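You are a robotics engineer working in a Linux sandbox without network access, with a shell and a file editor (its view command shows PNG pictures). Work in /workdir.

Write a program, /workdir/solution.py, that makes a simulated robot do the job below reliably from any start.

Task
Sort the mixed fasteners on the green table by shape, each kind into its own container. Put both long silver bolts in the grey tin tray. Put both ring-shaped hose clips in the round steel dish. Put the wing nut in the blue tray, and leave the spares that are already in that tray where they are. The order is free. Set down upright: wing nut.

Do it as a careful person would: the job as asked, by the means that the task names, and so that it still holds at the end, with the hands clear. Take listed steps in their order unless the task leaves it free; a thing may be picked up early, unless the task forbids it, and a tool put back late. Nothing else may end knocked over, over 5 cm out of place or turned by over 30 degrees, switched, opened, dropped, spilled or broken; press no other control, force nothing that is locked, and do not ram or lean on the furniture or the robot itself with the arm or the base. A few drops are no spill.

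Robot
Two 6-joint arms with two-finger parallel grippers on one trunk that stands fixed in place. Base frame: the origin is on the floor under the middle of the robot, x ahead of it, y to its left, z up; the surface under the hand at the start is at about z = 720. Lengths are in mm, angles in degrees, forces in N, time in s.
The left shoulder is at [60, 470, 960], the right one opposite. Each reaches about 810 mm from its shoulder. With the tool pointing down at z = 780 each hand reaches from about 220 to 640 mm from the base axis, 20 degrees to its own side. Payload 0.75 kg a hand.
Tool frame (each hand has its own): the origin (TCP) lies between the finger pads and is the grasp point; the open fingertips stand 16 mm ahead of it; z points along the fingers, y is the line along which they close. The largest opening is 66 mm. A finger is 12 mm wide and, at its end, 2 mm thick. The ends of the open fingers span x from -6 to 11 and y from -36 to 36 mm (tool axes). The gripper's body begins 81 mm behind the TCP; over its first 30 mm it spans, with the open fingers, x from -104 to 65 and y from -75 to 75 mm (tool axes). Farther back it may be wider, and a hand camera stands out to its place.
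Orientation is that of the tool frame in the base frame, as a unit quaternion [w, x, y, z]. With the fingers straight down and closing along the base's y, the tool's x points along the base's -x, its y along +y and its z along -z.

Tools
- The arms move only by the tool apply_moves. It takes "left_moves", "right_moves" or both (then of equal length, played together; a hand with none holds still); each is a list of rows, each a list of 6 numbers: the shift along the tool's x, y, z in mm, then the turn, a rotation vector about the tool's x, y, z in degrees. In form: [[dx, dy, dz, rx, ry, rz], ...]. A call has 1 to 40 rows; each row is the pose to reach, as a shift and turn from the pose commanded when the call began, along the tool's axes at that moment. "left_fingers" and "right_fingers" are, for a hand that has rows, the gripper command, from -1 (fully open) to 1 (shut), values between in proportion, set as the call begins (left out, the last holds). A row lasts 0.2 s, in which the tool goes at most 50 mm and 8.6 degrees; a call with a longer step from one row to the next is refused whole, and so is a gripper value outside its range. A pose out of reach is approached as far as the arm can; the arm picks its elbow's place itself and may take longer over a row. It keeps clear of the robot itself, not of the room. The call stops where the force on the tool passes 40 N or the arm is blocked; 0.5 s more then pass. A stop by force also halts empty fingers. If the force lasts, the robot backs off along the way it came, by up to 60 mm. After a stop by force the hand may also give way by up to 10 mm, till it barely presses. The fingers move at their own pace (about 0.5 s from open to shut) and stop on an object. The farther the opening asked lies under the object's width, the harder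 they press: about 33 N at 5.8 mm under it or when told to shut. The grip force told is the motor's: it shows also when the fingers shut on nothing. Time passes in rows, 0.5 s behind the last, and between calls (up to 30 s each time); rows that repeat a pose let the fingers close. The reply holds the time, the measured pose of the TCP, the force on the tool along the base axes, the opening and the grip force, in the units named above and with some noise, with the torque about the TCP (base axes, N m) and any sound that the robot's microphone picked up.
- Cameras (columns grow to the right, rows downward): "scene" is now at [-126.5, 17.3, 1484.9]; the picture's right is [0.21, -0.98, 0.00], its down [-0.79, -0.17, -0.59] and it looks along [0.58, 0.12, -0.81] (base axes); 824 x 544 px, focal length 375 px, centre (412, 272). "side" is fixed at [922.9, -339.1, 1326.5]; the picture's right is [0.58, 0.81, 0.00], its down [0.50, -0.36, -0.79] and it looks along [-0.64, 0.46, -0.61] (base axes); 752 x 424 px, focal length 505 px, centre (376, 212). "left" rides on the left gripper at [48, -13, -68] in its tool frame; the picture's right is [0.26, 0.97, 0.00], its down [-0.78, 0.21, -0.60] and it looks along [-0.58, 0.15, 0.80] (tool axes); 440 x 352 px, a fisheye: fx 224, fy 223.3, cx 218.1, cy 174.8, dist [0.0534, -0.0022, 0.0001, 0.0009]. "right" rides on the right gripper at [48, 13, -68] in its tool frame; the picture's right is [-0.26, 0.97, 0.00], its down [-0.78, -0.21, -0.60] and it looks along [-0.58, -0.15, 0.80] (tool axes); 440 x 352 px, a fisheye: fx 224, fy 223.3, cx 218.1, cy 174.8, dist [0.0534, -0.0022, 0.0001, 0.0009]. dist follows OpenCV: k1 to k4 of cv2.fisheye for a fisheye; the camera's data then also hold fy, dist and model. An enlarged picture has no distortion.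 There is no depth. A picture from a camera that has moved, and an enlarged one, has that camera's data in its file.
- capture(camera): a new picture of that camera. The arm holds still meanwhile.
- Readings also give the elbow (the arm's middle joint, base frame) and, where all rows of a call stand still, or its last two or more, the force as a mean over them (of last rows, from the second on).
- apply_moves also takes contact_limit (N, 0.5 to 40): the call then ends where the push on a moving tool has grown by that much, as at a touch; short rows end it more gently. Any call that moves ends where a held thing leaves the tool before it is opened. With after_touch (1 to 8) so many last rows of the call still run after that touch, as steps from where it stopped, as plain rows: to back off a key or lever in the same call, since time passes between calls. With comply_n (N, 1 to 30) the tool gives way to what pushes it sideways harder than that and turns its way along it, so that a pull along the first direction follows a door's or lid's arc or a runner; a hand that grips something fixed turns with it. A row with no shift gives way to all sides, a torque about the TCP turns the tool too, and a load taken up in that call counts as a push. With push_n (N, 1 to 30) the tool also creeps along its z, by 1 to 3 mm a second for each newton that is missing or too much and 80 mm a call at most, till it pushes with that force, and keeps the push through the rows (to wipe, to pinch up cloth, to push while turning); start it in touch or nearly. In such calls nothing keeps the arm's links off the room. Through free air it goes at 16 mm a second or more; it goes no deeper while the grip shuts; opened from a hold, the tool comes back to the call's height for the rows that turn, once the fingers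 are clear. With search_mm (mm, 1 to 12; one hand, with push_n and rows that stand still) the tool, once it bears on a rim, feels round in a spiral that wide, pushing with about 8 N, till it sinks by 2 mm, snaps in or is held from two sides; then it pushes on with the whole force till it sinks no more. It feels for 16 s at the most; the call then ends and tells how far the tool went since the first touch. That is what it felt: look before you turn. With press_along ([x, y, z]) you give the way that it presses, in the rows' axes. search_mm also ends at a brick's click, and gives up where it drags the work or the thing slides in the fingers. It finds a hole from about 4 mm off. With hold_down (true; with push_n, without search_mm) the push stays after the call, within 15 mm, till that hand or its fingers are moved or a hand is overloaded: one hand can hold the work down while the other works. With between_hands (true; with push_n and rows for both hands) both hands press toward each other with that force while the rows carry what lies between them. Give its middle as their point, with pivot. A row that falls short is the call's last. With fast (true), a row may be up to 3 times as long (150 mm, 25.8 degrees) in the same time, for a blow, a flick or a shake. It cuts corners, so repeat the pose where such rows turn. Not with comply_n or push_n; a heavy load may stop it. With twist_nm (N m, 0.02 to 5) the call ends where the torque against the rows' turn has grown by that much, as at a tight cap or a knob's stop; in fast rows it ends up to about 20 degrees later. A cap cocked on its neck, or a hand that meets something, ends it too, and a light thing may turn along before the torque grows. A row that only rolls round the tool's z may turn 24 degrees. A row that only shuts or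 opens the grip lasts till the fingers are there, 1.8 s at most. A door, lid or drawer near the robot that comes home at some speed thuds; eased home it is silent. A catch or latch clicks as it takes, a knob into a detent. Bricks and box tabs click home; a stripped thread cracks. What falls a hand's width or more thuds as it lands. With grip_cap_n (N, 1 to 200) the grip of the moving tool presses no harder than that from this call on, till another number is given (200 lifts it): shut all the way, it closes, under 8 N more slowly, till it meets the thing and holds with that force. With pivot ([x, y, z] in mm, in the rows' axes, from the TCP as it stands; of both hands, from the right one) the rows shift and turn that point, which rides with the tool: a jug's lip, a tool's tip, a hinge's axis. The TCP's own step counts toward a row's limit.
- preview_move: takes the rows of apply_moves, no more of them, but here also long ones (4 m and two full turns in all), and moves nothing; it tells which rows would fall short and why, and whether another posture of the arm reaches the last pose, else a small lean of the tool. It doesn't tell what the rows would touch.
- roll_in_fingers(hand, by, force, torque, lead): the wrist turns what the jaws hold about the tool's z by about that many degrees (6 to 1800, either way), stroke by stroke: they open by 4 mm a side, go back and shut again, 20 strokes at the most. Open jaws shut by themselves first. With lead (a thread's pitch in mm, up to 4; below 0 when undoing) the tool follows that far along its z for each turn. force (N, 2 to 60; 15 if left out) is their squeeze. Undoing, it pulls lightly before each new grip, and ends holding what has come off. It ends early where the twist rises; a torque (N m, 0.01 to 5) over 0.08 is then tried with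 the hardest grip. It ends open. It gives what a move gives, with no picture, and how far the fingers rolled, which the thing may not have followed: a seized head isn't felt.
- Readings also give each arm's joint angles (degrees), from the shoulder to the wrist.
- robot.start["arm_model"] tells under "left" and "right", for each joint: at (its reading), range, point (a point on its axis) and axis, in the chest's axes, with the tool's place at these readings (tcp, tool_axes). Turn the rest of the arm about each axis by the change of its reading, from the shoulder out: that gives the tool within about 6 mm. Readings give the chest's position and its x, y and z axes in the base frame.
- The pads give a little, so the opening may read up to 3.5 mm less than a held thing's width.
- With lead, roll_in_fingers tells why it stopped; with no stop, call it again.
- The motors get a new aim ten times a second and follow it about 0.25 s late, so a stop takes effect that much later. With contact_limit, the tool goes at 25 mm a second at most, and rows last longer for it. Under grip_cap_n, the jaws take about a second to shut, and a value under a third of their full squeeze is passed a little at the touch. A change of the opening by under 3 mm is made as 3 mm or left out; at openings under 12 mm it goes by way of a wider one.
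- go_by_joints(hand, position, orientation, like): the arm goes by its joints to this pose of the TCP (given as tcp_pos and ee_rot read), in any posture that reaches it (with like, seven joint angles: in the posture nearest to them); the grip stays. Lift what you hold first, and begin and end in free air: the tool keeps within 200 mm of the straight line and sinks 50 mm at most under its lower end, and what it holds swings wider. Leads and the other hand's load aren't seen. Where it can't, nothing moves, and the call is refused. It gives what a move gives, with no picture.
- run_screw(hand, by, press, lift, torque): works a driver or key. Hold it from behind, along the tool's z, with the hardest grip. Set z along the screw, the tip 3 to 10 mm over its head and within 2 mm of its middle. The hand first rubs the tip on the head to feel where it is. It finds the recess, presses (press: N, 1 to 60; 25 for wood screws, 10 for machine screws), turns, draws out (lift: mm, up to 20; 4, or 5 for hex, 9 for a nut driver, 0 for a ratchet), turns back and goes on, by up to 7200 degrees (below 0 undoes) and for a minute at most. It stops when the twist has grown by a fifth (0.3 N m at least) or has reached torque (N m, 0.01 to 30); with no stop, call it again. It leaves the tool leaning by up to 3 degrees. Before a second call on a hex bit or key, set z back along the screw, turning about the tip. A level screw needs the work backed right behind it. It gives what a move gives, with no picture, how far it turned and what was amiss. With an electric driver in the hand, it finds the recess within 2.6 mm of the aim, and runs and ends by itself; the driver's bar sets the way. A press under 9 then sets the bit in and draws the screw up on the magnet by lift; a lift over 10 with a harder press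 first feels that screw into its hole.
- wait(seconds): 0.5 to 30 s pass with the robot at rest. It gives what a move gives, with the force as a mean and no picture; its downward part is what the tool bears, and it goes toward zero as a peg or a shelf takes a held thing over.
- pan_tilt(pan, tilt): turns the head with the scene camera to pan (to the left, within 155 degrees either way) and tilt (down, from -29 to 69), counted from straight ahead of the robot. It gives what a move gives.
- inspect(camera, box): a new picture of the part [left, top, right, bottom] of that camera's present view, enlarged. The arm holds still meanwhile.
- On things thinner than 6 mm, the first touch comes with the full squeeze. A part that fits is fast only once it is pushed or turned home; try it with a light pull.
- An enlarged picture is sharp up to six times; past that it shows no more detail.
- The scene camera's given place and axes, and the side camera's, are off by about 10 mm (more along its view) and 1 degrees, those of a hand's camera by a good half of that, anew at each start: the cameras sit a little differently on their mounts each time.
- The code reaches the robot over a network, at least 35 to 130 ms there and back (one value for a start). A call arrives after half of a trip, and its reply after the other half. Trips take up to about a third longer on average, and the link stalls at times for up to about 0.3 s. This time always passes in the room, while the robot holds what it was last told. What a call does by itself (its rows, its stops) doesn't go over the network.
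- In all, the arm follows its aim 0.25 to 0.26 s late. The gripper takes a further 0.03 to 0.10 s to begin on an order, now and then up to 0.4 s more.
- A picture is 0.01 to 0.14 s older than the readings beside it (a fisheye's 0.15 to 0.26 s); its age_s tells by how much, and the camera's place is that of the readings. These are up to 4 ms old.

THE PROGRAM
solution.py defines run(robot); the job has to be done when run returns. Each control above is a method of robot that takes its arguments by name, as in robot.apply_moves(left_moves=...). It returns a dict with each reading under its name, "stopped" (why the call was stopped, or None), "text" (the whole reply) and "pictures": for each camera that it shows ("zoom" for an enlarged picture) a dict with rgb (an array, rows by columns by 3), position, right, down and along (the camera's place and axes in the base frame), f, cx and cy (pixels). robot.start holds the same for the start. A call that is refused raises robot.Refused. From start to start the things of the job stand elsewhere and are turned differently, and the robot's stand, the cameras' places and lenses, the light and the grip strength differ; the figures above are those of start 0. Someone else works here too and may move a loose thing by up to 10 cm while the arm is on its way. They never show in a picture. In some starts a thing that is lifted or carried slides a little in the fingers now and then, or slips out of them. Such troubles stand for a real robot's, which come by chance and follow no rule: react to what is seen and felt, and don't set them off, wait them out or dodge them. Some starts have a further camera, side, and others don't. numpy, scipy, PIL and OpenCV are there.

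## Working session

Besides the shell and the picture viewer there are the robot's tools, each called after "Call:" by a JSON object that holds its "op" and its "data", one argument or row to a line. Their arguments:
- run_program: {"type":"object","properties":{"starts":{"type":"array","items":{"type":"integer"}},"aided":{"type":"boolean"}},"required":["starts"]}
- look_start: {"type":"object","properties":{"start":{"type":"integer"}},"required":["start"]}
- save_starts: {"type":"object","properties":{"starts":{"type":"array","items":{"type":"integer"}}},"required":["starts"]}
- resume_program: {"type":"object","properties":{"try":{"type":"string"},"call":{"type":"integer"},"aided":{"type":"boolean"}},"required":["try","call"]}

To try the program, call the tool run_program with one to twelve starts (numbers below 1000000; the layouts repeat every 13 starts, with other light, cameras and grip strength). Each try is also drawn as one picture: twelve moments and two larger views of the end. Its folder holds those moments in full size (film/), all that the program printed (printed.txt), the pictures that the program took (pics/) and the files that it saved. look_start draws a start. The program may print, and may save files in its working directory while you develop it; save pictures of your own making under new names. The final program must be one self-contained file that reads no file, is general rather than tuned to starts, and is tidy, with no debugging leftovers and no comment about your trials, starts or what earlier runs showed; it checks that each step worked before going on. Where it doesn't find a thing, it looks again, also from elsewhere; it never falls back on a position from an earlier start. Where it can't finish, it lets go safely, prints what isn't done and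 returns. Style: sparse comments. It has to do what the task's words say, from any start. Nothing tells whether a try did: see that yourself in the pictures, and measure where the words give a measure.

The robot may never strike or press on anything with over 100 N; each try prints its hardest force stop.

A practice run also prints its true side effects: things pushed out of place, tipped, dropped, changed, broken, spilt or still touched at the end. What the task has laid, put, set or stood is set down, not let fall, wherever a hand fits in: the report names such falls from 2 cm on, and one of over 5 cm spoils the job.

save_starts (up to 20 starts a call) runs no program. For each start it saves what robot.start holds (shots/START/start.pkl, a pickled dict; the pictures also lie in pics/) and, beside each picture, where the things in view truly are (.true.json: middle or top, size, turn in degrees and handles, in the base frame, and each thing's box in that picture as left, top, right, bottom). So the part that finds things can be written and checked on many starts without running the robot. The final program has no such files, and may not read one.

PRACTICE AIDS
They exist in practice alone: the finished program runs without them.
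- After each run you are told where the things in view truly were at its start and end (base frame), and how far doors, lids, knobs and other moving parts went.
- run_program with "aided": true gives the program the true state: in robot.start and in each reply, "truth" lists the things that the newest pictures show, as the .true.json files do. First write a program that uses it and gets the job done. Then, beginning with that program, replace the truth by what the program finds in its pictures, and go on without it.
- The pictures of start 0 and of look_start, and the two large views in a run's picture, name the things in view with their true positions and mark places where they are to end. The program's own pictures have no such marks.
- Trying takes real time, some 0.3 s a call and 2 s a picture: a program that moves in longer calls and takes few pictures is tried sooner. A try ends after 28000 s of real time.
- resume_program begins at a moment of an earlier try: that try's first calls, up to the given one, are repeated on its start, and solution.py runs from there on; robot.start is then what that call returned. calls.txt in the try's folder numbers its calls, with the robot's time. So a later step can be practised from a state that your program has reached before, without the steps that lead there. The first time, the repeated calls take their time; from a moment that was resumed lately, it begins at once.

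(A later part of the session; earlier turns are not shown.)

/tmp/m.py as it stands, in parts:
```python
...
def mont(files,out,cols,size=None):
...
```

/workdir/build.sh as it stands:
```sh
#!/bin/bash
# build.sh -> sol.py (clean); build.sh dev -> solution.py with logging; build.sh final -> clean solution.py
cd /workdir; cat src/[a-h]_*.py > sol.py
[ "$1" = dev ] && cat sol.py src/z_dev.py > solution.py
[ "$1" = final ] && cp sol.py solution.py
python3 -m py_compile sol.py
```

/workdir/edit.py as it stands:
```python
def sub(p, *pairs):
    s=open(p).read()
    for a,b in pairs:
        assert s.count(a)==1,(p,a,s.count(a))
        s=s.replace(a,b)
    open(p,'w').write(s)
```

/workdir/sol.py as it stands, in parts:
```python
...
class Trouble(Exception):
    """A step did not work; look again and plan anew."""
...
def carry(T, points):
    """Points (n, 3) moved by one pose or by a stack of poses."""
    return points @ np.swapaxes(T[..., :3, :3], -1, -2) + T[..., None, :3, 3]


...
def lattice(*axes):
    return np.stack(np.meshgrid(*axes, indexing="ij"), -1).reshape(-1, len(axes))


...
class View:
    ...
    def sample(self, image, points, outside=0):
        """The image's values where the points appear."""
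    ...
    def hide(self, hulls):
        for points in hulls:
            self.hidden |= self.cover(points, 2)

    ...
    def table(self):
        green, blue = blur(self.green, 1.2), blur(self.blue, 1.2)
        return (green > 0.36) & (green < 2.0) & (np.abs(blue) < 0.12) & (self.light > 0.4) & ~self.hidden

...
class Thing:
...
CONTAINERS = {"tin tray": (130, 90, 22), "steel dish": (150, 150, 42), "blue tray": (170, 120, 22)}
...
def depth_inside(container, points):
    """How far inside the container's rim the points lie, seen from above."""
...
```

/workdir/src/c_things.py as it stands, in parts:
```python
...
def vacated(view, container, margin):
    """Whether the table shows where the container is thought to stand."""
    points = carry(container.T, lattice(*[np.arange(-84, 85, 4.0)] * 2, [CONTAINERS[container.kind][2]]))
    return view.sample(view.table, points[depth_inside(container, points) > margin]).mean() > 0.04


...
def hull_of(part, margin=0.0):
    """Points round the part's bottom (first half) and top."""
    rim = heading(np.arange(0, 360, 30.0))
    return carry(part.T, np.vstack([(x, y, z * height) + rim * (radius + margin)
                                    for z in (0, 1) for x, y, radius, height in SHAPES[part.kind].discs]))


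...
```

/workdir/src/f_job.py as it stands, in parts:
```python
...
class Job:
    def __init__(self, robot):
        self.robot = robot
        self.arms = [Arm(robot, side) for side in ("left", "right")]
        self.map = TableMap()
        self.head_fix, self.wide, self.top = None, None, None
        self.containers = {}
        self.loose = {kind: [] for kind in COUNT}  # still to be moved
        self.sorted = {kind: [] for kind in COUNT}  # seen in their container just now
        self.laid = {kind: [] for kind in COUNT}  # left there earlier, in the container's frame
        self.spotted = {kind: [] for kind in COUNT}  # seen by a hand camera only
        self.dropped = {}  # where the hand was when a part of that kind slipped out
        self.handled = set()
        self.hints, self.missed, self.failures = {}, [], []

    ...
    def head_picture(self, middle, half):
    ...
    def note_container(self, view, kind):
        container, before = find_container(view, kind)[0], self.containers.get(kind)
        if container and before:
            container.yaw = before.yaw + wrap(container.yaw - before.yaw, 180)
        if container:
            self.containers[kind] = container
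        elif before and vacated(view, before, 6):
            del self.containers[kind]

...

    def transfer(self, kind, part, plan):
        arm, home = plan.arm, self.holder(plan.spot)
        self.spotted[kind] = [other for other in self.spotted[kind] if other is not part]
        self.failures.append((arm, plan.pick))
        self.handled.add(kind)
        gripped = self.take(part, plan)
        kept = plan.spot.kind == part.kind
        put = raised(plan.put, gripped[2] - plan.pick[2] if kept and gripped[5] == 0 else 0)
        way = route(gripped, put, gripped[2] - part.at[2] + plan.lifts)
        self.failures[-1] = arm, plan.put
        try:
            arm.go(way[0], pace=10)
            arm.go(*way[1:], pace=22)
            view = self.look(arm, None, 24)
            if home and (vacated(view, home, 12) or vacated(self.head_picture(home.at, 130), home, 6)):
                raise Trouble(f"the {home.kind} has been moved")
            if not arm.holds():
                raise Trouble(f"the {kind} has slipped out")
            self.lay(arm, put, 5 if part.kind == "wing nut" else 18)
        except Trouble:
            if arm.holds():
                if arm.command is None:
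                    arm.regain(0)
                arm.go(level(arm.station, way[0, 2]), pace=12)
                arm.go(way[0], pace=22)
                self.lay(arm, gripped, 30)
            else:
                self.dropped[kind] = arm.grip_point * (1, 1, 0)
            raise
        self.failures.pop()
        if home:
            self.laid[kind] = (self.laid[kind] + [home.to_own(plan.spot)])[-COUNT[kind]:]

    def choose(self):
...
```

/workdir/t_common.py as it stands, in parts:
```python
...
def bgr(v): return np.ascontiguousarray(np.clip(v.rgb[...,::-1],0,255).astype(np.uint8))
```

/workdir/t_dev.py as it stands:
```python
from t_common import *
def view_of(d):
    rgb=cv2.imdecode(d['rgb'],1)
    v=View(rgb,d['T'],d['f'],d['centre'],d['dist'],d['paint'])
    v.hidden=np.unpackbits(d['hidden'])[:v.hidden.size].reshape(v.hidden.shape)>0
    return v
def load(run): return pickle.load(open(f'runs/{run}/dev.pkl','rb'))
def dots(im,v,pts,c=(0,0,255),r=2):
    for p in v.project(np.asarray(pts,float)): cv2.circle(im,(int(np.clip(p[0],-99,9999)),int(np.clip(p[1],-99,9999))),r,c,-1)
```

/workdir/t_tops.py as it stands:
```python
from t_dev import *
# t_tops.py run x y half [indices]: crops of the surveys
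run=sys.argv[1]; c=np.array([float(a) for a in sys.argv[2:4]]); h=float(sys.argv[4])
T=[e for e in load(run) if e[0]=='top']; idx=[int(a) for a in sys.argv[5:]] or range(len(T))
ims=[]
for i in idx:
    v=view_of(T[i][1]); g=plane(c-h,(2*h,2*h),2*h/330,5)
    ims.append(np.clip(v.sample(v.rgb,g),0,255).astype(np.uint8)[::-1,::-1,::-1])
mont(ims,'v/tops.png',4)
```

Call:
{"op": "run_program", "data": {
  "starts": [47,101,102,112,113,114],
  "aided": true
}}

```text
start 47: the program ran to its end; ended at 241 s after 223 calls; force stops 0; side effects: none; picture: runs/024_start47/film.png
truly, at the start (base frame, mm): bolt middle [319.0, -143.0, 729.0], turned 82.0 degrees; tin scrap tray middle [429.0, -202.0, 731.0], turned -177.0 degrees; bolt middle [420.0, -15.0, 729.0], turned -180.0 degrees; hose clip middle [338.0, 75.0, 726.0], turned -149.0 degrees; steel parts dish middle [398.0, 229.0, 741.0], turned -108.0 degrees; hose clip middle [423.0, 41.0, 726.0], turned 91.0 degrees; wing nut middle [246.0, 25.0, 730.0], turned -30.0 degrees; blue spares tray middle [597.0, 52.0, 731.0], turned 94.0 degrees; spark plug middle [532.0, -117.0, 728.0], turned 160.0 degrees; clear glass fuse middle [515.0, -240.0, 723.0], turned 110.0 degrees; blown glass fuse middle [545.0, -200.0, 723.0], turned 55.0 degrees; copper wire reel middle [603.0, -97.0, 744.0], turned 100.0 degrees; blue spare coil middle [573.0, -5.0, 733.0], turned 102.0 degrees; insulating tape middle [595.0, -215.0, 729.0], turned 90.0 degrees; yellow spare coil middle [569.0, 48.0, 733.0], turned 88.0 degrees; flux pot lid middle [635.0, -155.0, 723.0], turned 90.0 degrees
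truly, at the end (base frame, mm): bolt middle [456.0, -199.0, 731.0], turned 69.0 degrees; tin scrap tray middle [429.0, -202.0, 731.0], turned -177.0 degrees; bolt middle [403.0, -200.0, 731.0], turned -132.0 degrees; hose clip middle [420.0, 237.0, 740.0], turned -124.0 degrees; steel parts dish middle [398.0, 229.0, 741.0], turned -108.0 degrees; hose clip middle [369.0, 213.0, 740.0], turned 52.0 degrees; wing nut middle [569.0, 105.0, 732.0], turned -171.0 degrees; blue spares tray middle [597.0, 52.0, 731.0], turned 94.0 degrees; multimeter dial middle [568.0, 435.0, 751.0], turned to -0.0 degrees (shut -48.0, open 48.0); pink multimeter middle [565.0, 435.0, 738.0], turned 90.0 degrees; pliers middle [532.0, -367.0, 728.0], turned 102.0 degrees; black test probe middle [575.0, 335.0, 725.0], turned -180.0 degrees; clear glass fuse middle [515.0, -240.0, 723.0], turned 110.0 degrees; red test probe middle [575.0, 540.0, 725.0], turned -180.0 degrees; solder reel middle [600.0, -280.0, 733.0], turned 120.0 degrees; blown glass fuse middle [545.0, -200.0, 723.0], turned 55.0 degrees
truly, parts that move: multimeter dial turns from -48 (shut) to 48 (open) degrees: -0 at the start, -0 to -0 on the way, -0 at the end
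All parts are in their containers.

start 101: the program ran to its end; ended at 269 s after 228 calls; force stops 0; side effects: none; picture: runs/024_start101/film.png
truly, at the start (base frame, mm): bolt middle [229.0, -95.0, 729.0], turned 70.0 degrees; tin scrap tray middle [355.0, -216.0, 731.0], turned -125.0 degrees; bolt middle [433.0, -75.0, 729.0], turned -77.0 degrees; hose clip middle [383.0, 167.0, 726.0], turned -105.0 degrees; steel parts dish middle [378.0, 296.0, 741.0], turned 77.0 degrees; hose clip middle [290.0, 39.0, 726.0], turned -173.0 degrees; wing nut middle [259.0, 123.0, 730.0], turned -13.0 degrees; blue spares tray middle [628.0, 78.0, 731.0], turned -139.0 degrees; spare fibre washer middle [406.0, 26.0, 720.0], turned 20.0 degrees; black test probe middle [575.0, 335.0, 725.0], turned -180.0 degrees; spark plug middle [532.0, -118.0, 728.0], turned 160.0 degrees; multimeter dial middle [568.0, 435.0, 751.0], turned to -0.0 degrees (shut -48.0, open 48.0); clear glass fuse middle [515.0, -240.0, 723.0], turned 110.0 degrees; pink multimeter middle [565.0, 435.0, 738.0], turned 90.0 degrees; blown glass fuse middle [545.0, -200.0, 723.0], turned 55.0 degrees; spare fibre washer middle [614.0, 107.0, 722.0], turned -146.0 degrees
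truly, at the end (base frame, mm): bolt middle [380.0, -208.0, 731.0], turned 73.0 degrees; tin scrap tray middle [355.0, -216.0, 731.0], turned -125.0 degrees; bolt middle [344.0, -241.0, 731.0], turned -71.0 degrees; hose clip middle [357.0, 313.0, 740.0], turned -68.0 degrees; steel parts dish middle [378.0, 296.0, 741.0], turned 77.0 degrees; hose clip middle [406.0, 285.0, 740.0], turned -157.0 degrees; wing nut middle [592.0, 62.0, 732.0], turned 142.0 degrees; blue spares tray middle [628.0, 78.0, 731.0], turned -139.0 degrees; multimeter dial middle [568.0, 435.0, 751.0], turned to -0.0 degrees (shut -48.0, open 48.0); pliers middle [532.0, -368.0, 728.0], turned 102.0 degrees; pink multimeter middle [565.0, 435.0, 738.0], turned 90.0 degrees; clear glass fuse middle [515.0, -240.0, 723.0], turned 110.0 degrees; red test probe middle [575.0, 540.0, 725.0], turned 180.0 degrees; black test probe middle [575.0, 335.0, 725.0], turned -180.0 degrees; solder reel middle [600.0, -280.0, 733.0], turned 120.0 degrees; top left parts cabinet drawer middle [524.0, 811.0, 968.0], slid to 0.0 (shut 0.0, open 125.0)
truly, parts that move: multimeter dial turns from -48 (shut) to 48 (open) degrees: -0 at the start, -0 to -0 on the way, -0 at the end; top left parts cabinet drawer slides from 0 (shut) to 125 (open) mm: 0 at the start, 0 to 0 on the way, 0 at the end
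All parts are in their containers.

start 102: the program ran to its end; ended at 407 s after 341 calls; force stops 0; side effects: none; picture: runs/024_start102/film.png
truly, at the start (base frame, mm): bolt middle [271.0, -87.0, 729.0], turned -178.0 degrees; tin scrap tray middle [433.0, -146.0, 731.0], turned 40.0 degrees; bolt middle [454.0, 44.0, 729.0], turned 15.0 degrees; hose clip middle [293.0, 91.0, 726.0], turned 153.0 degrees; steel parts dish middle [448.0, 303.0, 741.0], turned -171.0 degrees; hose clip middle [428.0, 100.0, 726.0], turned 96.0 degrees; wing nut middle [395.0, 191.0, 730.0], turned -29.0 degrees; blue spares tray middle [662.0, 151.0, 731.0], turned 176.0 degrees; multimeter dial middle [618.0, 485.0, 751.0], turned to -0.0 degrees (shut -48.0, open 48.0); black test probe middle [625.0, 385.0, 725.0], turned -180.0 degrees; pink multimeter middle [615.0, 485.0, 738.0], turned 90.0 degrees; spark plug middle [582.0, -67.0, 728.0], turned 160.0 degrees; clear glass fuse middle [565.0, -190.0, 723.0], turned 110.0 degrees; blown glass fuse middle [595.0, -150.0, 723.0], turned 55.0 degrees; copper wire reel middle [653.0, -47.0, 744.0], turned 100.0 degrees; insulating tape middle [645.0, -165.0, 729.0], turned 90.0 degrees
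truly, at the end (base frame, mm): bolt middle [409.0, -164.0, 731.0], turned 158.0 degrees; tin scrap tray middle [433.0, -146.0, 731.0], turned 40.0 degrees; bolt middle [442.0, -124.0, 728.0], turned 35.0 degrees; hose clip middle [463.0, 275.0, 740.0], turned -141.0 degrees; steel parts dish middle [448.0, 303.0, 741.0], turned -171.0 degrees; hose clip middle [435.0, 323.0, 740.0], turned 92.0 degrees; wing nut middle [615.0, 165.0, 732.0], turned -31.0 degrees; blue spares tray middle [663.0, 151.0, 731.0], turned 176.0 degrees; multimeter dial middle [618.0, 485.0, 751.0], turned to -0.0 degrees (shut -48.0, open 48.0); pink multimeter middle [615.0, 485.0, 738.0], turned 90.0 degrees; pliers middle [582.0, -317.0, 728.0], turned 102.0 degrees; black test probe middle [625.0, 385.0, 725.0], turned -180.0 degrees
truly, parts that move: multimeter dial turns from -48 (shut) to 48 (open) degrees: -0 at the start, -0 to -0 on the way, -0 at the end
the bolt has been moved
the tin tray has been moved
the tin tray has been moved
 stopped in row 7 (right hand): the held thing left the tool
All parts are in their containers.

start 112: the program ran to its end; ended at 274 s after 246 calls; force stops 0; side effects: none; picture: runs/024_start112/film.png
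truly, at the start (base frame, mm): bolt middle [319.0, -143.0, 729.0], turned 82.0 degrees; tin scrap tray middle [429.0, -202.0, 731.0], turned -177.0 degrees; bolt middle [420.0, -15.0, 729.0], turned 180.0 degrees; hose clip middle [338.0, 75.0, 726.0], turned -149.0 degrees; steel parts dish middle [398.0, 229.0, 741.0], turned -108.0 degrees; hose clip middle [423.0, 41.0, 726.0], turned 91.0 degrees; wing nut middle [246.0, 25.0, 730.0], turned -30.0 degrees; blue spares tray middle [597.0, 52.0, 731.0], turned 94.0 degrees; spark plug middle [532.0, -118.0, 728.0], turned 160.0 degrees; clear glass fuse middle [515.0, -240.0, 723.0], turned 110.0 degrees; yellow spare coil middle [569.0, 48.0, 733.0], turned 88.0 degrees; blown glass fuse middle [545.0, -200.0, 723.0], turned 55.0 degrees; blue spare coil middle [573.0, -5.0, 733.0], turned 102.0 degrees; copper wire reel middle [603.0, -97.0, 744.0], turned 100.0 degrees; insulating tape middle [595.0, -215.0, 729.0], turned 90.0 degrees; spare fibre washer middle [629.0, 45.0, 722.0], turned 87.0 degrees
truly, at the end (base frame, mm): bolt middle [374.0, -244.0, 730.0], turned 63.0 degrees; tin scrap tray middle [399.0, -244.0, 731.0], turned -178.0 degrees; bolt middle [416.0, -249.0, 731.0], turned -142.0 degrees; hose clip middle [423.0, 237.0, 740.0], turned -130.0 degrees; steel parts dish middle [398.0, 229.0, 741.0], turned -108.0 degrees; hose clip middle [372.0, 209.0, 740.0], turned 134.0 degrees; wing nut middle [569.0, 100.0, 732.0], turned -171.0 degrees; blue spares tray middle [597.0, 52.0, 731.0], turned 94.0 degrees; pliers middle [532.0, -368.0, 728.0], turned 102.0 degrees; multimeter dial middle [568.0, 435.0, 751.0], turned to -0.0 degrees (shut -48.0, open 48.0); pink multimeter middle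 [565.0, 435.0, 738.0], turned 90.0 degrees; clear glass fuse middle [515.0, -240.0, 723.0], turned 110.0 degrees; black test probe middle [575.0, 335.0, 725.0], turned -180.0 degrees; red test probe middle [575.0, 540.0, 725.0], turned 180.0 degrees
truly, parts that move: multimeter dial turns from -48 (shut) to 48 (open) degrees: -0 at the start, -0 to -0 on the way, -0 at the end
 stopped in row 8 (right hand): the held thing left the tool
All parts are in their containers.

start 113: the program ran to its end; ended at 245 s after 211 calls; force stops 0; side effects: hose clip was let fall 3 cm into its place; picture: runs/024_start113/film.png
truly, at the start (base frame, mm): bolt middle [330.0, -25.0, 729.0], turned -177.0 degrees; tin scrap tray middle [388.0, -162.0, 731.0], turned -75.0 degrees; bolt middle [506.0, -51.0, 729.0], turned 95.0 degrees; hose clip middle [373.0, 123.0, 726.0], turned 0.0 degrees; steel parts dish middle [428.0, 287.0, 741.0], turned -1.0 degrees; hose clip middle [483.0, 127.0, 726.0], turned 130.0 degrees; wing nut middle [266.0, 157.0, 730.0], turned -11.0 degrees; blue spares tray middle [650.0, 173.0, 731.0], turned -77.0 degrees; spare fibre washer middle [602.0, 224.0, 722.0], turned -90.0 degrees; blue spare coil middle [665.0, 233.0, 733.0], turned -70.0 degrees; black test probe middle [625.0, 385.0, 725.0], turned -180.0 degrees; spare fibre washer middle [647.0, 158.0, 722.0], turned 27.0 degrees; spark plug middle [582.0, -68.0, 728.0], turned 160.0 degrees; multimeter dial middle [618.0, 485.0, 751.0], turned to -0.0 degrees (shut -48.0, open 48.0); yellow spare coil middle [665.0, 107.0, 742.0], turned -32.0 degrees; pink multimeter middle [615.0, 485.0, 738.0], turned 90.0 degrees
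truly, at the end (base frame, mm): bolt middle [393.0, -184.0, 731.0], turned -142.0 degrees; tin scrap tray middle [388.0, -162.0, 731.0], turned -75.0 degrees; bolt middle [377.0, -136.0, 731.0], turned 48.0 degrees; hose clip middle [429.0, 311.0, 740.0], turned -1.0 degrees; steel parts dish middle [428.0, 287.0, 741.0], turned -1.0 degrees; hose clip middle [429.0, 249.0, 740.0], turned 82.0 degrees; wing nut middle [630.0, 222.0, 732.0], turned 110.0 degrees; blue spares tray middle [650.0, 172.0, 731.0], turned -77.0 degrees; multimeter dial middle [618.0, 485.0, 751.0], turned to -0.0 degrees (shut -48.0, open 48.0); pliers middle [582.0, -318.0, 728.0], turned 102.0 degrees; pink multimeter middle [615.0, 485.0, 738.0], turned 90.0 degrees; black test probe middle [625.0, 385.0, 725.0], turned -180.0 degrees
truly, parts that move: multimeter dial turns from -48 (shut) to 48 (open) degrees: -0 at the start, -0 to -0 on the way, -0 at the end
the bolt is not below the fingers
: stopped in row 9 (left hand): the held thing left the tool
All parts are in their containers.

start 114: the program ran to its end; ended at 274 s after 235 calls; force stops 0; side effects: none; picture: runs/024_start114/film.png
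truly, at the start (base frame, mm): bolt middle [229.0, -95.0, 729.0], turned 70.0 degrees; tin scrap tray middle [355.0, -216.0, 731.0], turned -125.0 degrees; bolt middle [433.0, -75.0, 729.0], turned -77.0 degrees; hose clip middle [383.0, 167.0, 726.0], turned -105.0 degrees; steel parts dish middle [378.0, 296.0, 741.0], turned 77.0 degrees; hose clip middle [290.0, 39.0, 726.0], turned -173.0 degrees; wing nut middle [259.0, 123.0, 730.0], turned -13.0 degrees; blue spares tray middle [628.0, 78.0, 731.0], turned -139.0 degrees; spare fibre washer middle [406.0, 26.0, 720.0], turned 20.0 degrees; spark plug middle [532.0, -118.0, 728.0], turned 160.0 degrees; clear glass fuse middle [515.0, -240.0, 723.0], turned 110.0 degrees; blown glass fuse middle [545.0, -200.0, 723.0], turned 55.0 degrees; copper wire reel middle [603.0, -97.0, 744.0], turned 100.0 degrees; insulating tape middle [595.0, -215.0, 729.0], turned 90.0 degrees; flux pot lid middle [635.0, -155.0, 723.0], turned 90.0 degrees; solder reel middle [600.0, -280.0, 733.0], turned 120.0 degrees
truly, at the end (base frame, mm): bolt middle [334.0, -231.0, 730.0], turned 81.0 degrees; tin scrap tray middle [355.0, -216.0, 731.0], turned -125.0 degrees; bolt middle [375.0, -196.0, 731.0], turned -71.0 degrees; hose clip middle [345.0, 291.0, 740.0], turned 1.0 degrees; steel parts dish middle [378.0, 296.0, 741.0], turned 77.0 degrees; hose clip middle [403.0, 298.0, 740.0], turned -141.0 degrees; wing nut middle [588.0, 62.0, 732.0], turned 124.0 degrees; blue spares tray middle [628.0, 78.0, 731.0], turned -139.0 degrees; pliers middle [532.0, -368.0, 728.0], turned 102.0 degrees; multimeter dial middle [568.0, 435.0, 751.0], turned to -0.0 degrees (shut -48.0, open 48.0); pink multimeter middle [565.0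, 435.0, 738.0], turned 90.0 degrees; clear glass fuse middle [515.0, -240.0, 723.0], turned 110.0 degrees; red test probe middle [575.0, 540.0, 725.0], turned 180.0 degrees; top left parts cabinet drawer middle [524.0, 811.0, 968.0], slid to 0.0 (shut 0.0, open 125.0); solder reel middle [600.0, -280.0, 733.0], turned 120.0 degrees; black test probe middle [575.0, 335.0, 725.0], turned -180.0 degrees
truly, parts that move: multimeter dial turns from -48 (shut) to 48 (open) degrees: -0 at the start, -0 to -0 on the way, -0 at the end; top left parts cabinet drawer slides from 0 (shut) to 125 (open) mm: 0 at the start, 0 to 0 on the way, 0 at the end
All parts are in their containers.
```

```bash
cd /workdir && grep -E 'survey|plan|>>|fingers (0|2|5)|touch|  !|search' runs/024_start102/dev.txt | sed 's/np.float64//g; s/[][()]//g; s/  */ /g' | cut -c1-250; python3 t_tops.py 024_start102 430 -90 130
```

```text
survey 24 t20 'bolt', 267., -88., 0.16, 'bolt', 450., 45., 0.1, 'hose', 286., 86., 0.32, 'hose', 417., 100., 0.28, 'wing', 389., 191., 0.25 in 429., -145., 441., 303., 657., 153.
 plan hose clip left 9 417. 100. 7. -13. 0. 0. 424. 322. 21. -15. 0. 0. lift 54. 41.6
 fingers 0 ->39.2 419.1 100.1 6. 
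 touch 0.7 dz1.4 from 4.5 2.1 1.2 0.7 0.6 0.7 0.8 0.9 0.9 1.0 1.2 1.4 xy 1.7 1.1
 fingers 52 ->51.8 424.2 323.6 21.9
survey 65 t75 'bolt', 267., -88., 0.16, 'bolt', 450., 45., 0.1, 'hose', 286., 86., 0.32, 'wing', 389., 191., 0.25 in 'hose', 421., 322., 0.39 429., -145., 441., 303., 657., 153.
 plan bolt right 13 267. -88. 7. 2. 0. 0. 409. -162. 9. -20. 0. 0. lift 34. 34.
>> the bolt has been moved; looking again
survey 76 t89 'bolt', 276., -158., 0.18, 'bolt', 450., 45., 0.09, 'hose', 286., 86., 0.32, 'wing', 389., 191., 0.25 in 'hose', 421., 322., 0.4 429., -145., 441., 303., 657., 153.
 plan bolt right 14 276. -158. 7. -18. 0. 0. 409. -162. 9. -20. 0. 0. lift 34. 34.
 fingers 0 ->8.3 274.7 -159.7 4.8
 touch 0.5 dz1.1 from 3.5 0.8 0.7 0.5 0.6 0.7 0.8 0.8 0.7 0.7 0.9 1.1 xy 0.1 -0.8
 fingers 20 ->20.3 407.1 -163.6 8. 
survey 116 t134 'bolt', 450., 45., 0.09, 'hose', 286., 86., 0.32, 'wing', 389., 191., 0.25 in 'bolt', 407., -162., 0.23, 'hose', 421., 322., 0.4 429., -145., 441., 303., 657., 153.
 plan hose clip left 23 286. 86. 7. -121. 0. 0. 460. 272. 21. -60. 0. 0. lift 54. 54.
 fingers 0 ->40.8 286.2 87.2 6.2
 touch 0.3 dz0.9 from 5.7 3.9 1.2 0.6 0.3 0.4 0.5 0.4 0.6 0.7 0.9 xy -0.1 1.8
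 fingers 52 ->52.3 461.1 272.9 21.5
survey 156 t182 'bolt', 450., 45., 0.09, 'wing', 389., 191., 0.25 in 'bolt', 406., -162., 0.21, 'hose', 421., 322., 0.4, 'hose', 456., 271., 0.25 429., -145., 441., 303., 657., 153.
 plan wing nut left 24 389. 191. 10. -30. 18. 12. 613. 167. 10. -30. 18. 0. lift 54. 36.
 fingers 0 ->12.0 389.6 190.2 11.1
 touch 0.5 dz1.6 from 4.2 0.6 0.5 0.5 0.6 0.6 0.7 1.0 1.6 xy -1.6 -0.7
 fingers 21.5 ->21.6 611.7 166.8 11.9
survey 199 t233 'bolt', 450., 45., 0.09 in 'bolt', 407., -162., 0.21, 'hose', 421., 322., 0.39, 'hose', 456., 271., 0.25 429., -145., 441., 303., 657., 152.
 plan bolt right 29 450. 45. 9. 31. 24. 0. 445. -131. 11. -10. 24. 0. lift 34. 34.
 fingers 0 ->8.3 452.6 46.3 7.7
 touch 1.5 dz2.6 from 2.4 1.5 1.5 1.4 1.5 1.6 1.8 2.6 xy 1. 3.
 fingers 20 ->20.3 452.2 47.7 10.3
>> the tin tray has been moved; looking again
survey 238 t279 'bolt', 450., 48., 0.13 in 'bolt', 407., -162., 0.22, 'hose', 421., 322., 0.4, 'hose', 457., 270., 0.25 429., -145., 441., 303., 657., 152.
 plan bolt right 30 450. 48. 9. 31. 24. 0. 450. -127. 11. 100. 24. 0. lift 34. 34.
 fingers 0 ->8.3 452.6 48.1 6.3
 touch 1.3 dz6.1 from 6.7 5.5 5.1 1.3 1.3 1.3 1.3 1.5 1.7 6.1 xy 3.7 1.2
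 fingers 20 ->20.3 459.9 51.6 12.4
>> the tin tray has been moved; looking again
survey 278 t330 'bolt', 458., 50., 0.11 in 'bolt', 407., -162., 0.22, 'hose', 421., 322., 0.4, 'hose', 456., 271., 0.23 429., -145., 441., 303., 657., 152.
 plan bolt right 34 458. 50. 9. 33. 29. 0. 440. -120. 11. 70. 29. 0. lift 34. 34.
 fingers 0 ->8.3 460.9 53.2 9.6
 ! 290 apply_moves stopped in row 7 right hand: the held thing left the tool; the comma 
>> the right arm did not get there: stopped in row 7 right hand: the held thing left the tool; looking again
survey 300 t356 'bolt', 455., -4., 0.1 in 'bolt', 406., -162., 0.24, 'hose', 422., 322., 0.4, 'hose', 456., 270., 0.23 429., -145., 441., 303., 657., 152.
 plan bolt right 22 455. -4. 9. 26. 10. 12. 437. -126. 10. 30. 10. 0. lift 34. 34.
 fingers 0 ->8.3 454.9 -3.5 7.8
 touch 0.7 dz2.0 from 7.2 4.7 3.2 2.0 1.0 0.7 0.9 1.1 2.0 xy 2.1 2.6
 fingers 20 ->20.3 439.2 -122.5 12. 
survey 337 t397 in 'bolt', 407., -162., 0.25, 'bolt', 438., -122., 0.19, 'hose', 421., 322., 0.39, 'hose', 457., 270., 0.26 429., -145., 441., 303., 657., 152.
 searched in 'bolt', 407., -162., 0.25, 'bolt', 438., -122., 0.19, 'hose', 421., 322., 0.39, 'hose', 457., 270., 0.26, 'wing', 608., 167., 0.23
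>> All parts are in their containers.
```

View /workdir/v/tops.png

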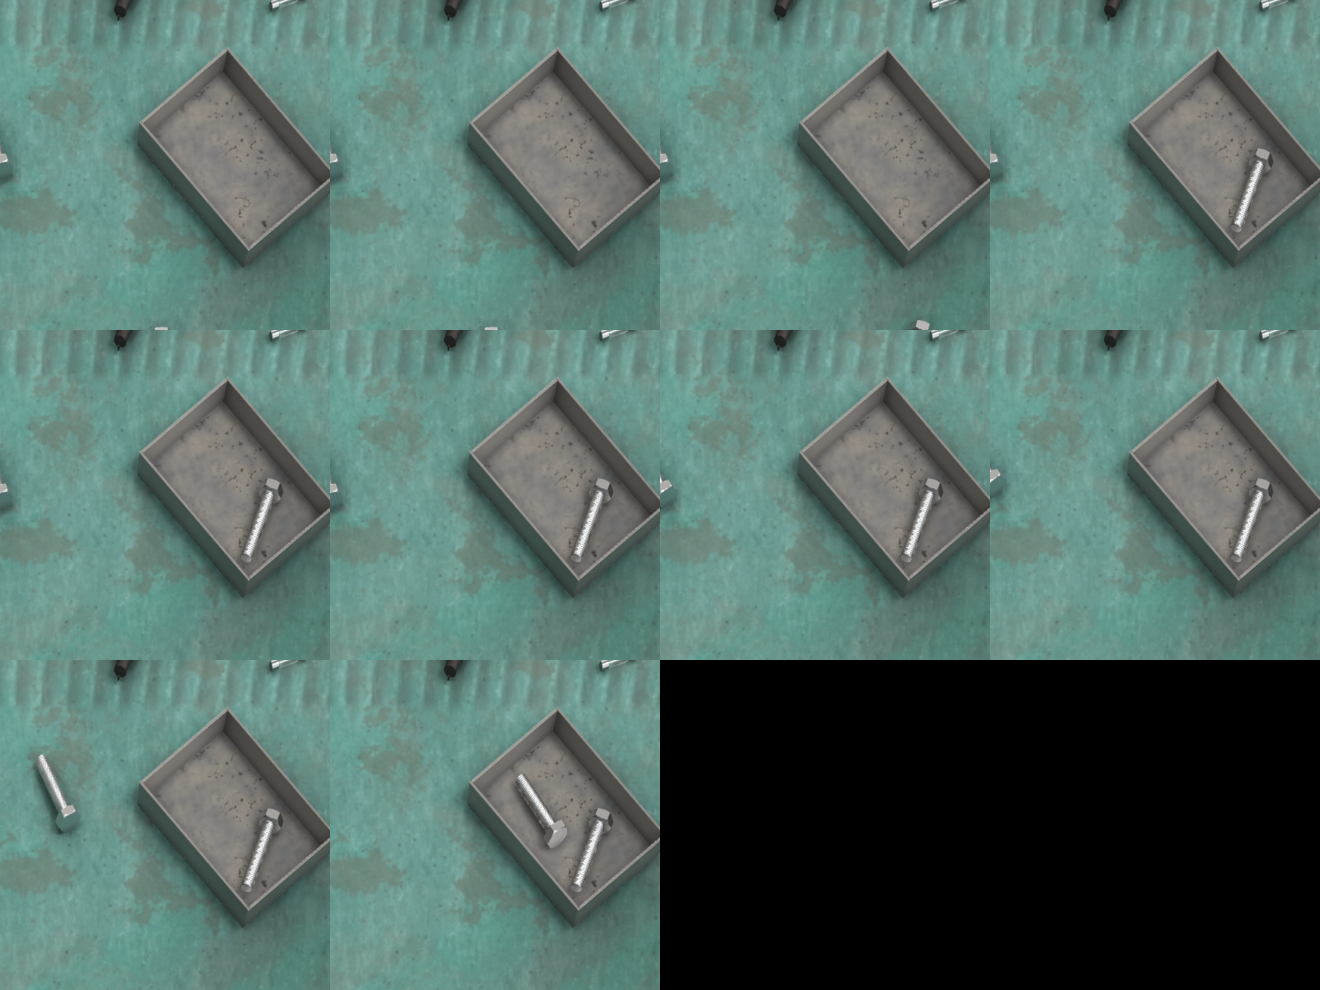

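```bash
cd /workdir && grep -A8 'plan bolt right 29' runs/024_start102/dev.txt | cut -c1-150; ls runs/024_start102/pics | grep png | awk -F_ '$1>205 && $1<232' | tr '\n' ' '; cat > t_vac.py <<'EOF'
from t_dev import *
run=sys.argv[1]; L=load(run); ims=[]
for e in L:
    if e[0]=='top': C=e[2]
    if e[0]=='look' and e[5] is None and e[4]<45:
        v=view_of(e[2])
        for k,c in C.items():
            c=Thing(**c)
            if np.linalg.norm(c.at[:2]-e[3][:2,3])>90: continue
            pts=carry(c.T,lattice(*[np.arange(-84,85,4.0)]*2,[CONTAINERS[k][2]])); pts=pts[depth_inside(c,pts)>12]
            s=v.sample(v.table,pts); print(run,k,'%.3f'%s.mean())
            if s.mean()>0.02:
                im=bgr(v); dots(im,v,pts[s<.5],(255,0,0),1); dots(im,v,pts[s>=.5],(0,0,255),1); ims.append(im)
if ims: mont(ims,'v/a.png',3)
EOF
python3 t_vac.py 024_start102
```

```text
 plan bolt right 29 [450.  45.   9.  31.  24.   0.] [ 445. -131.   11.  -10.   24.    0.] lift [34. 34.]
   look 202 z62 err [-2.3 -0.4  0. ] dfix [-1.3 -1.7 -0.2 -0.2  0.9  0.4] w27.4
   look 204 z29 err [-0.  -0.1 -1.2] dfix [ 0.2  1.3  0.5  0.3 -0.2  0.1] w27.4
   look 208 z9 err [ 1.8 -0.9  3. ] dfix [-0.1 -0.1  0.   0.1 -0.   0.1] w27.4
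   look 210 z9 err [-0.  -0.1 -0.4] dfix [ 0.3  0.3 -0.3 -0.   0.  -0. ] w27.4
   fingers 0 ->8.3 [452.6  46.3   7.7]
   look 214 z42 err [-2.4 -0.  -0.1] dfix [-0.1  0.2 -0.7  0.2 -0.4  0. ] w8.3
   look 218 z25 err [-1.6 -0.1 -1.1] dfix [-0.1 -0.3  1.1 -0.3  0.3 -0.1] w8.3
   touch 1.5 dz2.6 from 2.4 1.5 1.5 1.4 1.5 1.6 1.8 2.6 xy [1. 3.]
206_zoom.png 223_zoom.png 224_zoom.png 225_zoom.png 226_zoom.png 227_zoom.png 228_zoom.png 024_start102 steel dish 0.000
024_start102 tin tray 0.000
024_start102 steel dish 0.000
024_start102 blue tray 0.002
024_start102 tin tray 0.061
024_start102 tin tray 0.071
024_start102 tin tray 0.010
```

View /workdir/v/a.png

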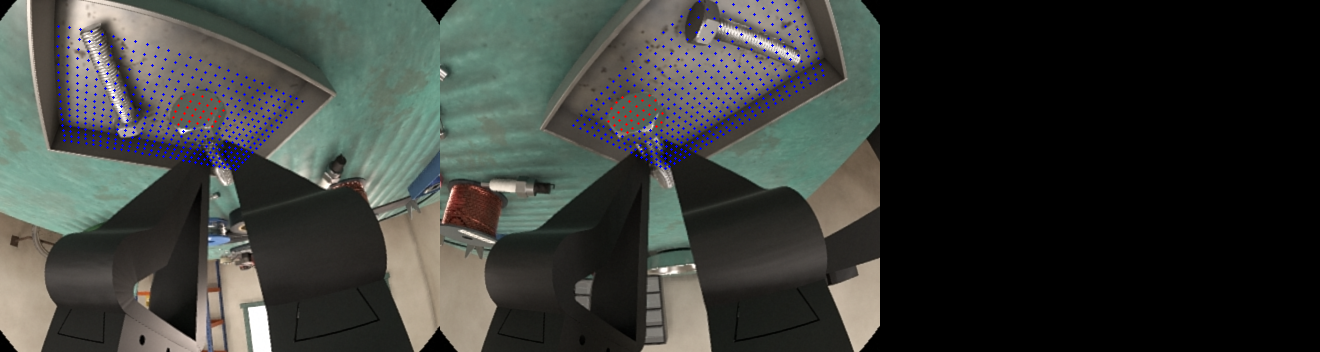

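```bash
cd /workdir && cat > /tmp/e.py <<'EOF'
import sys; sys.path.insert(0,'/workdir')
from edit import sub
sub('src/c_things.py',
('''    """Whether the table shows where the container is thought to stand."""''','''    """How much bare table shows where the container is thought to stand."""'''),
('''    return view.sample(view.table, points[depth_inside(container, points) > margin]).mean() > 0.04
''','''    return view.sample(view.table & ~view.hidden, points[depth_inside(container, points) > margin]).mean()
'''))
sub('src/f_job.py',
('elif before and vacated(view, before, 6):','elif before and vacated(view, before, 6) > 0.04:'),
('''            if home and (vacated(view, home, 12) or vacated(self.head_picture(home.at, 130), home, 6)):
                raise Trouble(f"the {home.kind} has been moved")
''','''            if home:
                self.check_home(home, view, replace(plan.spot, at=plan.spot.at + arm.grip_point - put[:3]))
'''),
('''    def transfer(self, kind, part, plan):
''','''    def check_home(self, home, close, held):
        """Make sure that the container still stands below the held part, which may mirror the table."""
        for view, margin in ((close, 12), (self.head_picture(home.at, 130), 6)):
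            view.hide([hull_of(held, 4)])
            if vacated(view, home, margin) > 0.04 * (1 + self.alarms.count(home.kind)):
                self.alarms.append(home.kind)
                raise Trouble(f"the {home.kind} has been moved")

    def transfer(self, kind, part, plan):
'''),
('self.hints, self.missed, self.failures = {}, [], []','self.hints, self.missed, self.failures, self.alarms = {}, [], [], []'))
EOF
python3 /tmp/e.py && ./build.sh dev; cat > show.sh <<'EOF'
#!/bin/bash
# show.sh run [pattern]
grep -E "${2:-survey|plan|>>|fingers (0|2|5)|touch|  !|search}" runs/$1/dev.txt | sed 's/np.float64//g; s/[][()]//g; s/  */ /g' | cut -c1-${3:-220}
EOF
chmod +x show.sh; ./show.sh 024_start113 'plan|>>|  !|look.*z[2-6]' | tail -22
```

```text
>> the left arm did not get there: stopped in row 9 left hand: the held thing left the tool; looking again
 plan bolt right 14 355. 30. 7. 1. 0. 0. 389. -176. 9. 40. 0. 0. lift 34. 34.
 look 62 z62 err 0.6 -0.2 1.6 dfix 0.1 -0. 0.9 0.1 -0. -0. w26.9
 look 64 z27 err -1.5 -0.7 -1.9 dfix -0. 0.1 -0.6 0. -0. -0. w26.9
 look 72 z40 err -0.2 -0.4 -2. dfix 1.2 -0.3 -0.6 -0.5 0.2 0.1 w8.4
 look 75 z25 err 0.7 -0.3 -1.7 dfix NOREG w8.4
 plan bolt right 20 499. -43. 8. 99. 0. -12. 376. -127. 9. 50. 0. 0. lift 34. 34.
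 look 99 z62 err 1.1 -0.6 3.3 dfix 0.1 -0.1 0.8 -0.9 -0.4 -0.2 w27.4
 look 101 z28 err -0.6 1.3 -1.6 dfix 0.2 0.3 -0.4 0. 0. 0. w27.4
 look 109 z42 err -0.4 1.6 0.3 dfix 0.2 -0.3 -0.2 0.9 0.3 0.2 w8.4
 look 112 z26 err 3.2 1.3 0.6 dfix NOREG w8.4
 plan wing nut left 50 260. 165. 8. -12. -20. 0. 623. 232. 10. 110. -20. 0. lift 54. 36.
 look 137 z62 err 1.4 -0.9 4.7 dfix 1.6 -1.2 5.4 0.4 -0.3 -0.5 w31.0
 look 139 z28 err -1.2 -0.5 -1. dfix -0.3 -0.7 0.5 -0.3 0.1 0.1 w31.0
 look 148 z45 err -3. 3.6 -5.4 dfix -3.4 -2.9 -6.9 -2.5 1.3 -1.4 w11.5
 look 151 z28 err 0.8 -1.8 1.2 dfix NOREG w11.5
 plan hose clip left 8 367. 136. 7. -91. 0. 0. 422. 323. 21. -90. 0. 0. lift 54. 47.3
 look 177 z62 err -0.5 0.5 -0.1 dfix 0.9 0.3 0.6 -0.3 0.3 0. w61.7
 look 179 z27 err -1.4 1. 0.7 dfix -0.1 0.2 -0.4 0.1 -0.1 0.1 w61.7
 look 187 z54 err 4.8 -2.4 -0.6 dfix -3.4 -5.5 -1.2 -1.7 0.7 -0.1 w40.8
 look 190 z37 err -0.8 -0.1 -1. dfix NOREG w40.8
>> All parts are in their containers.
```

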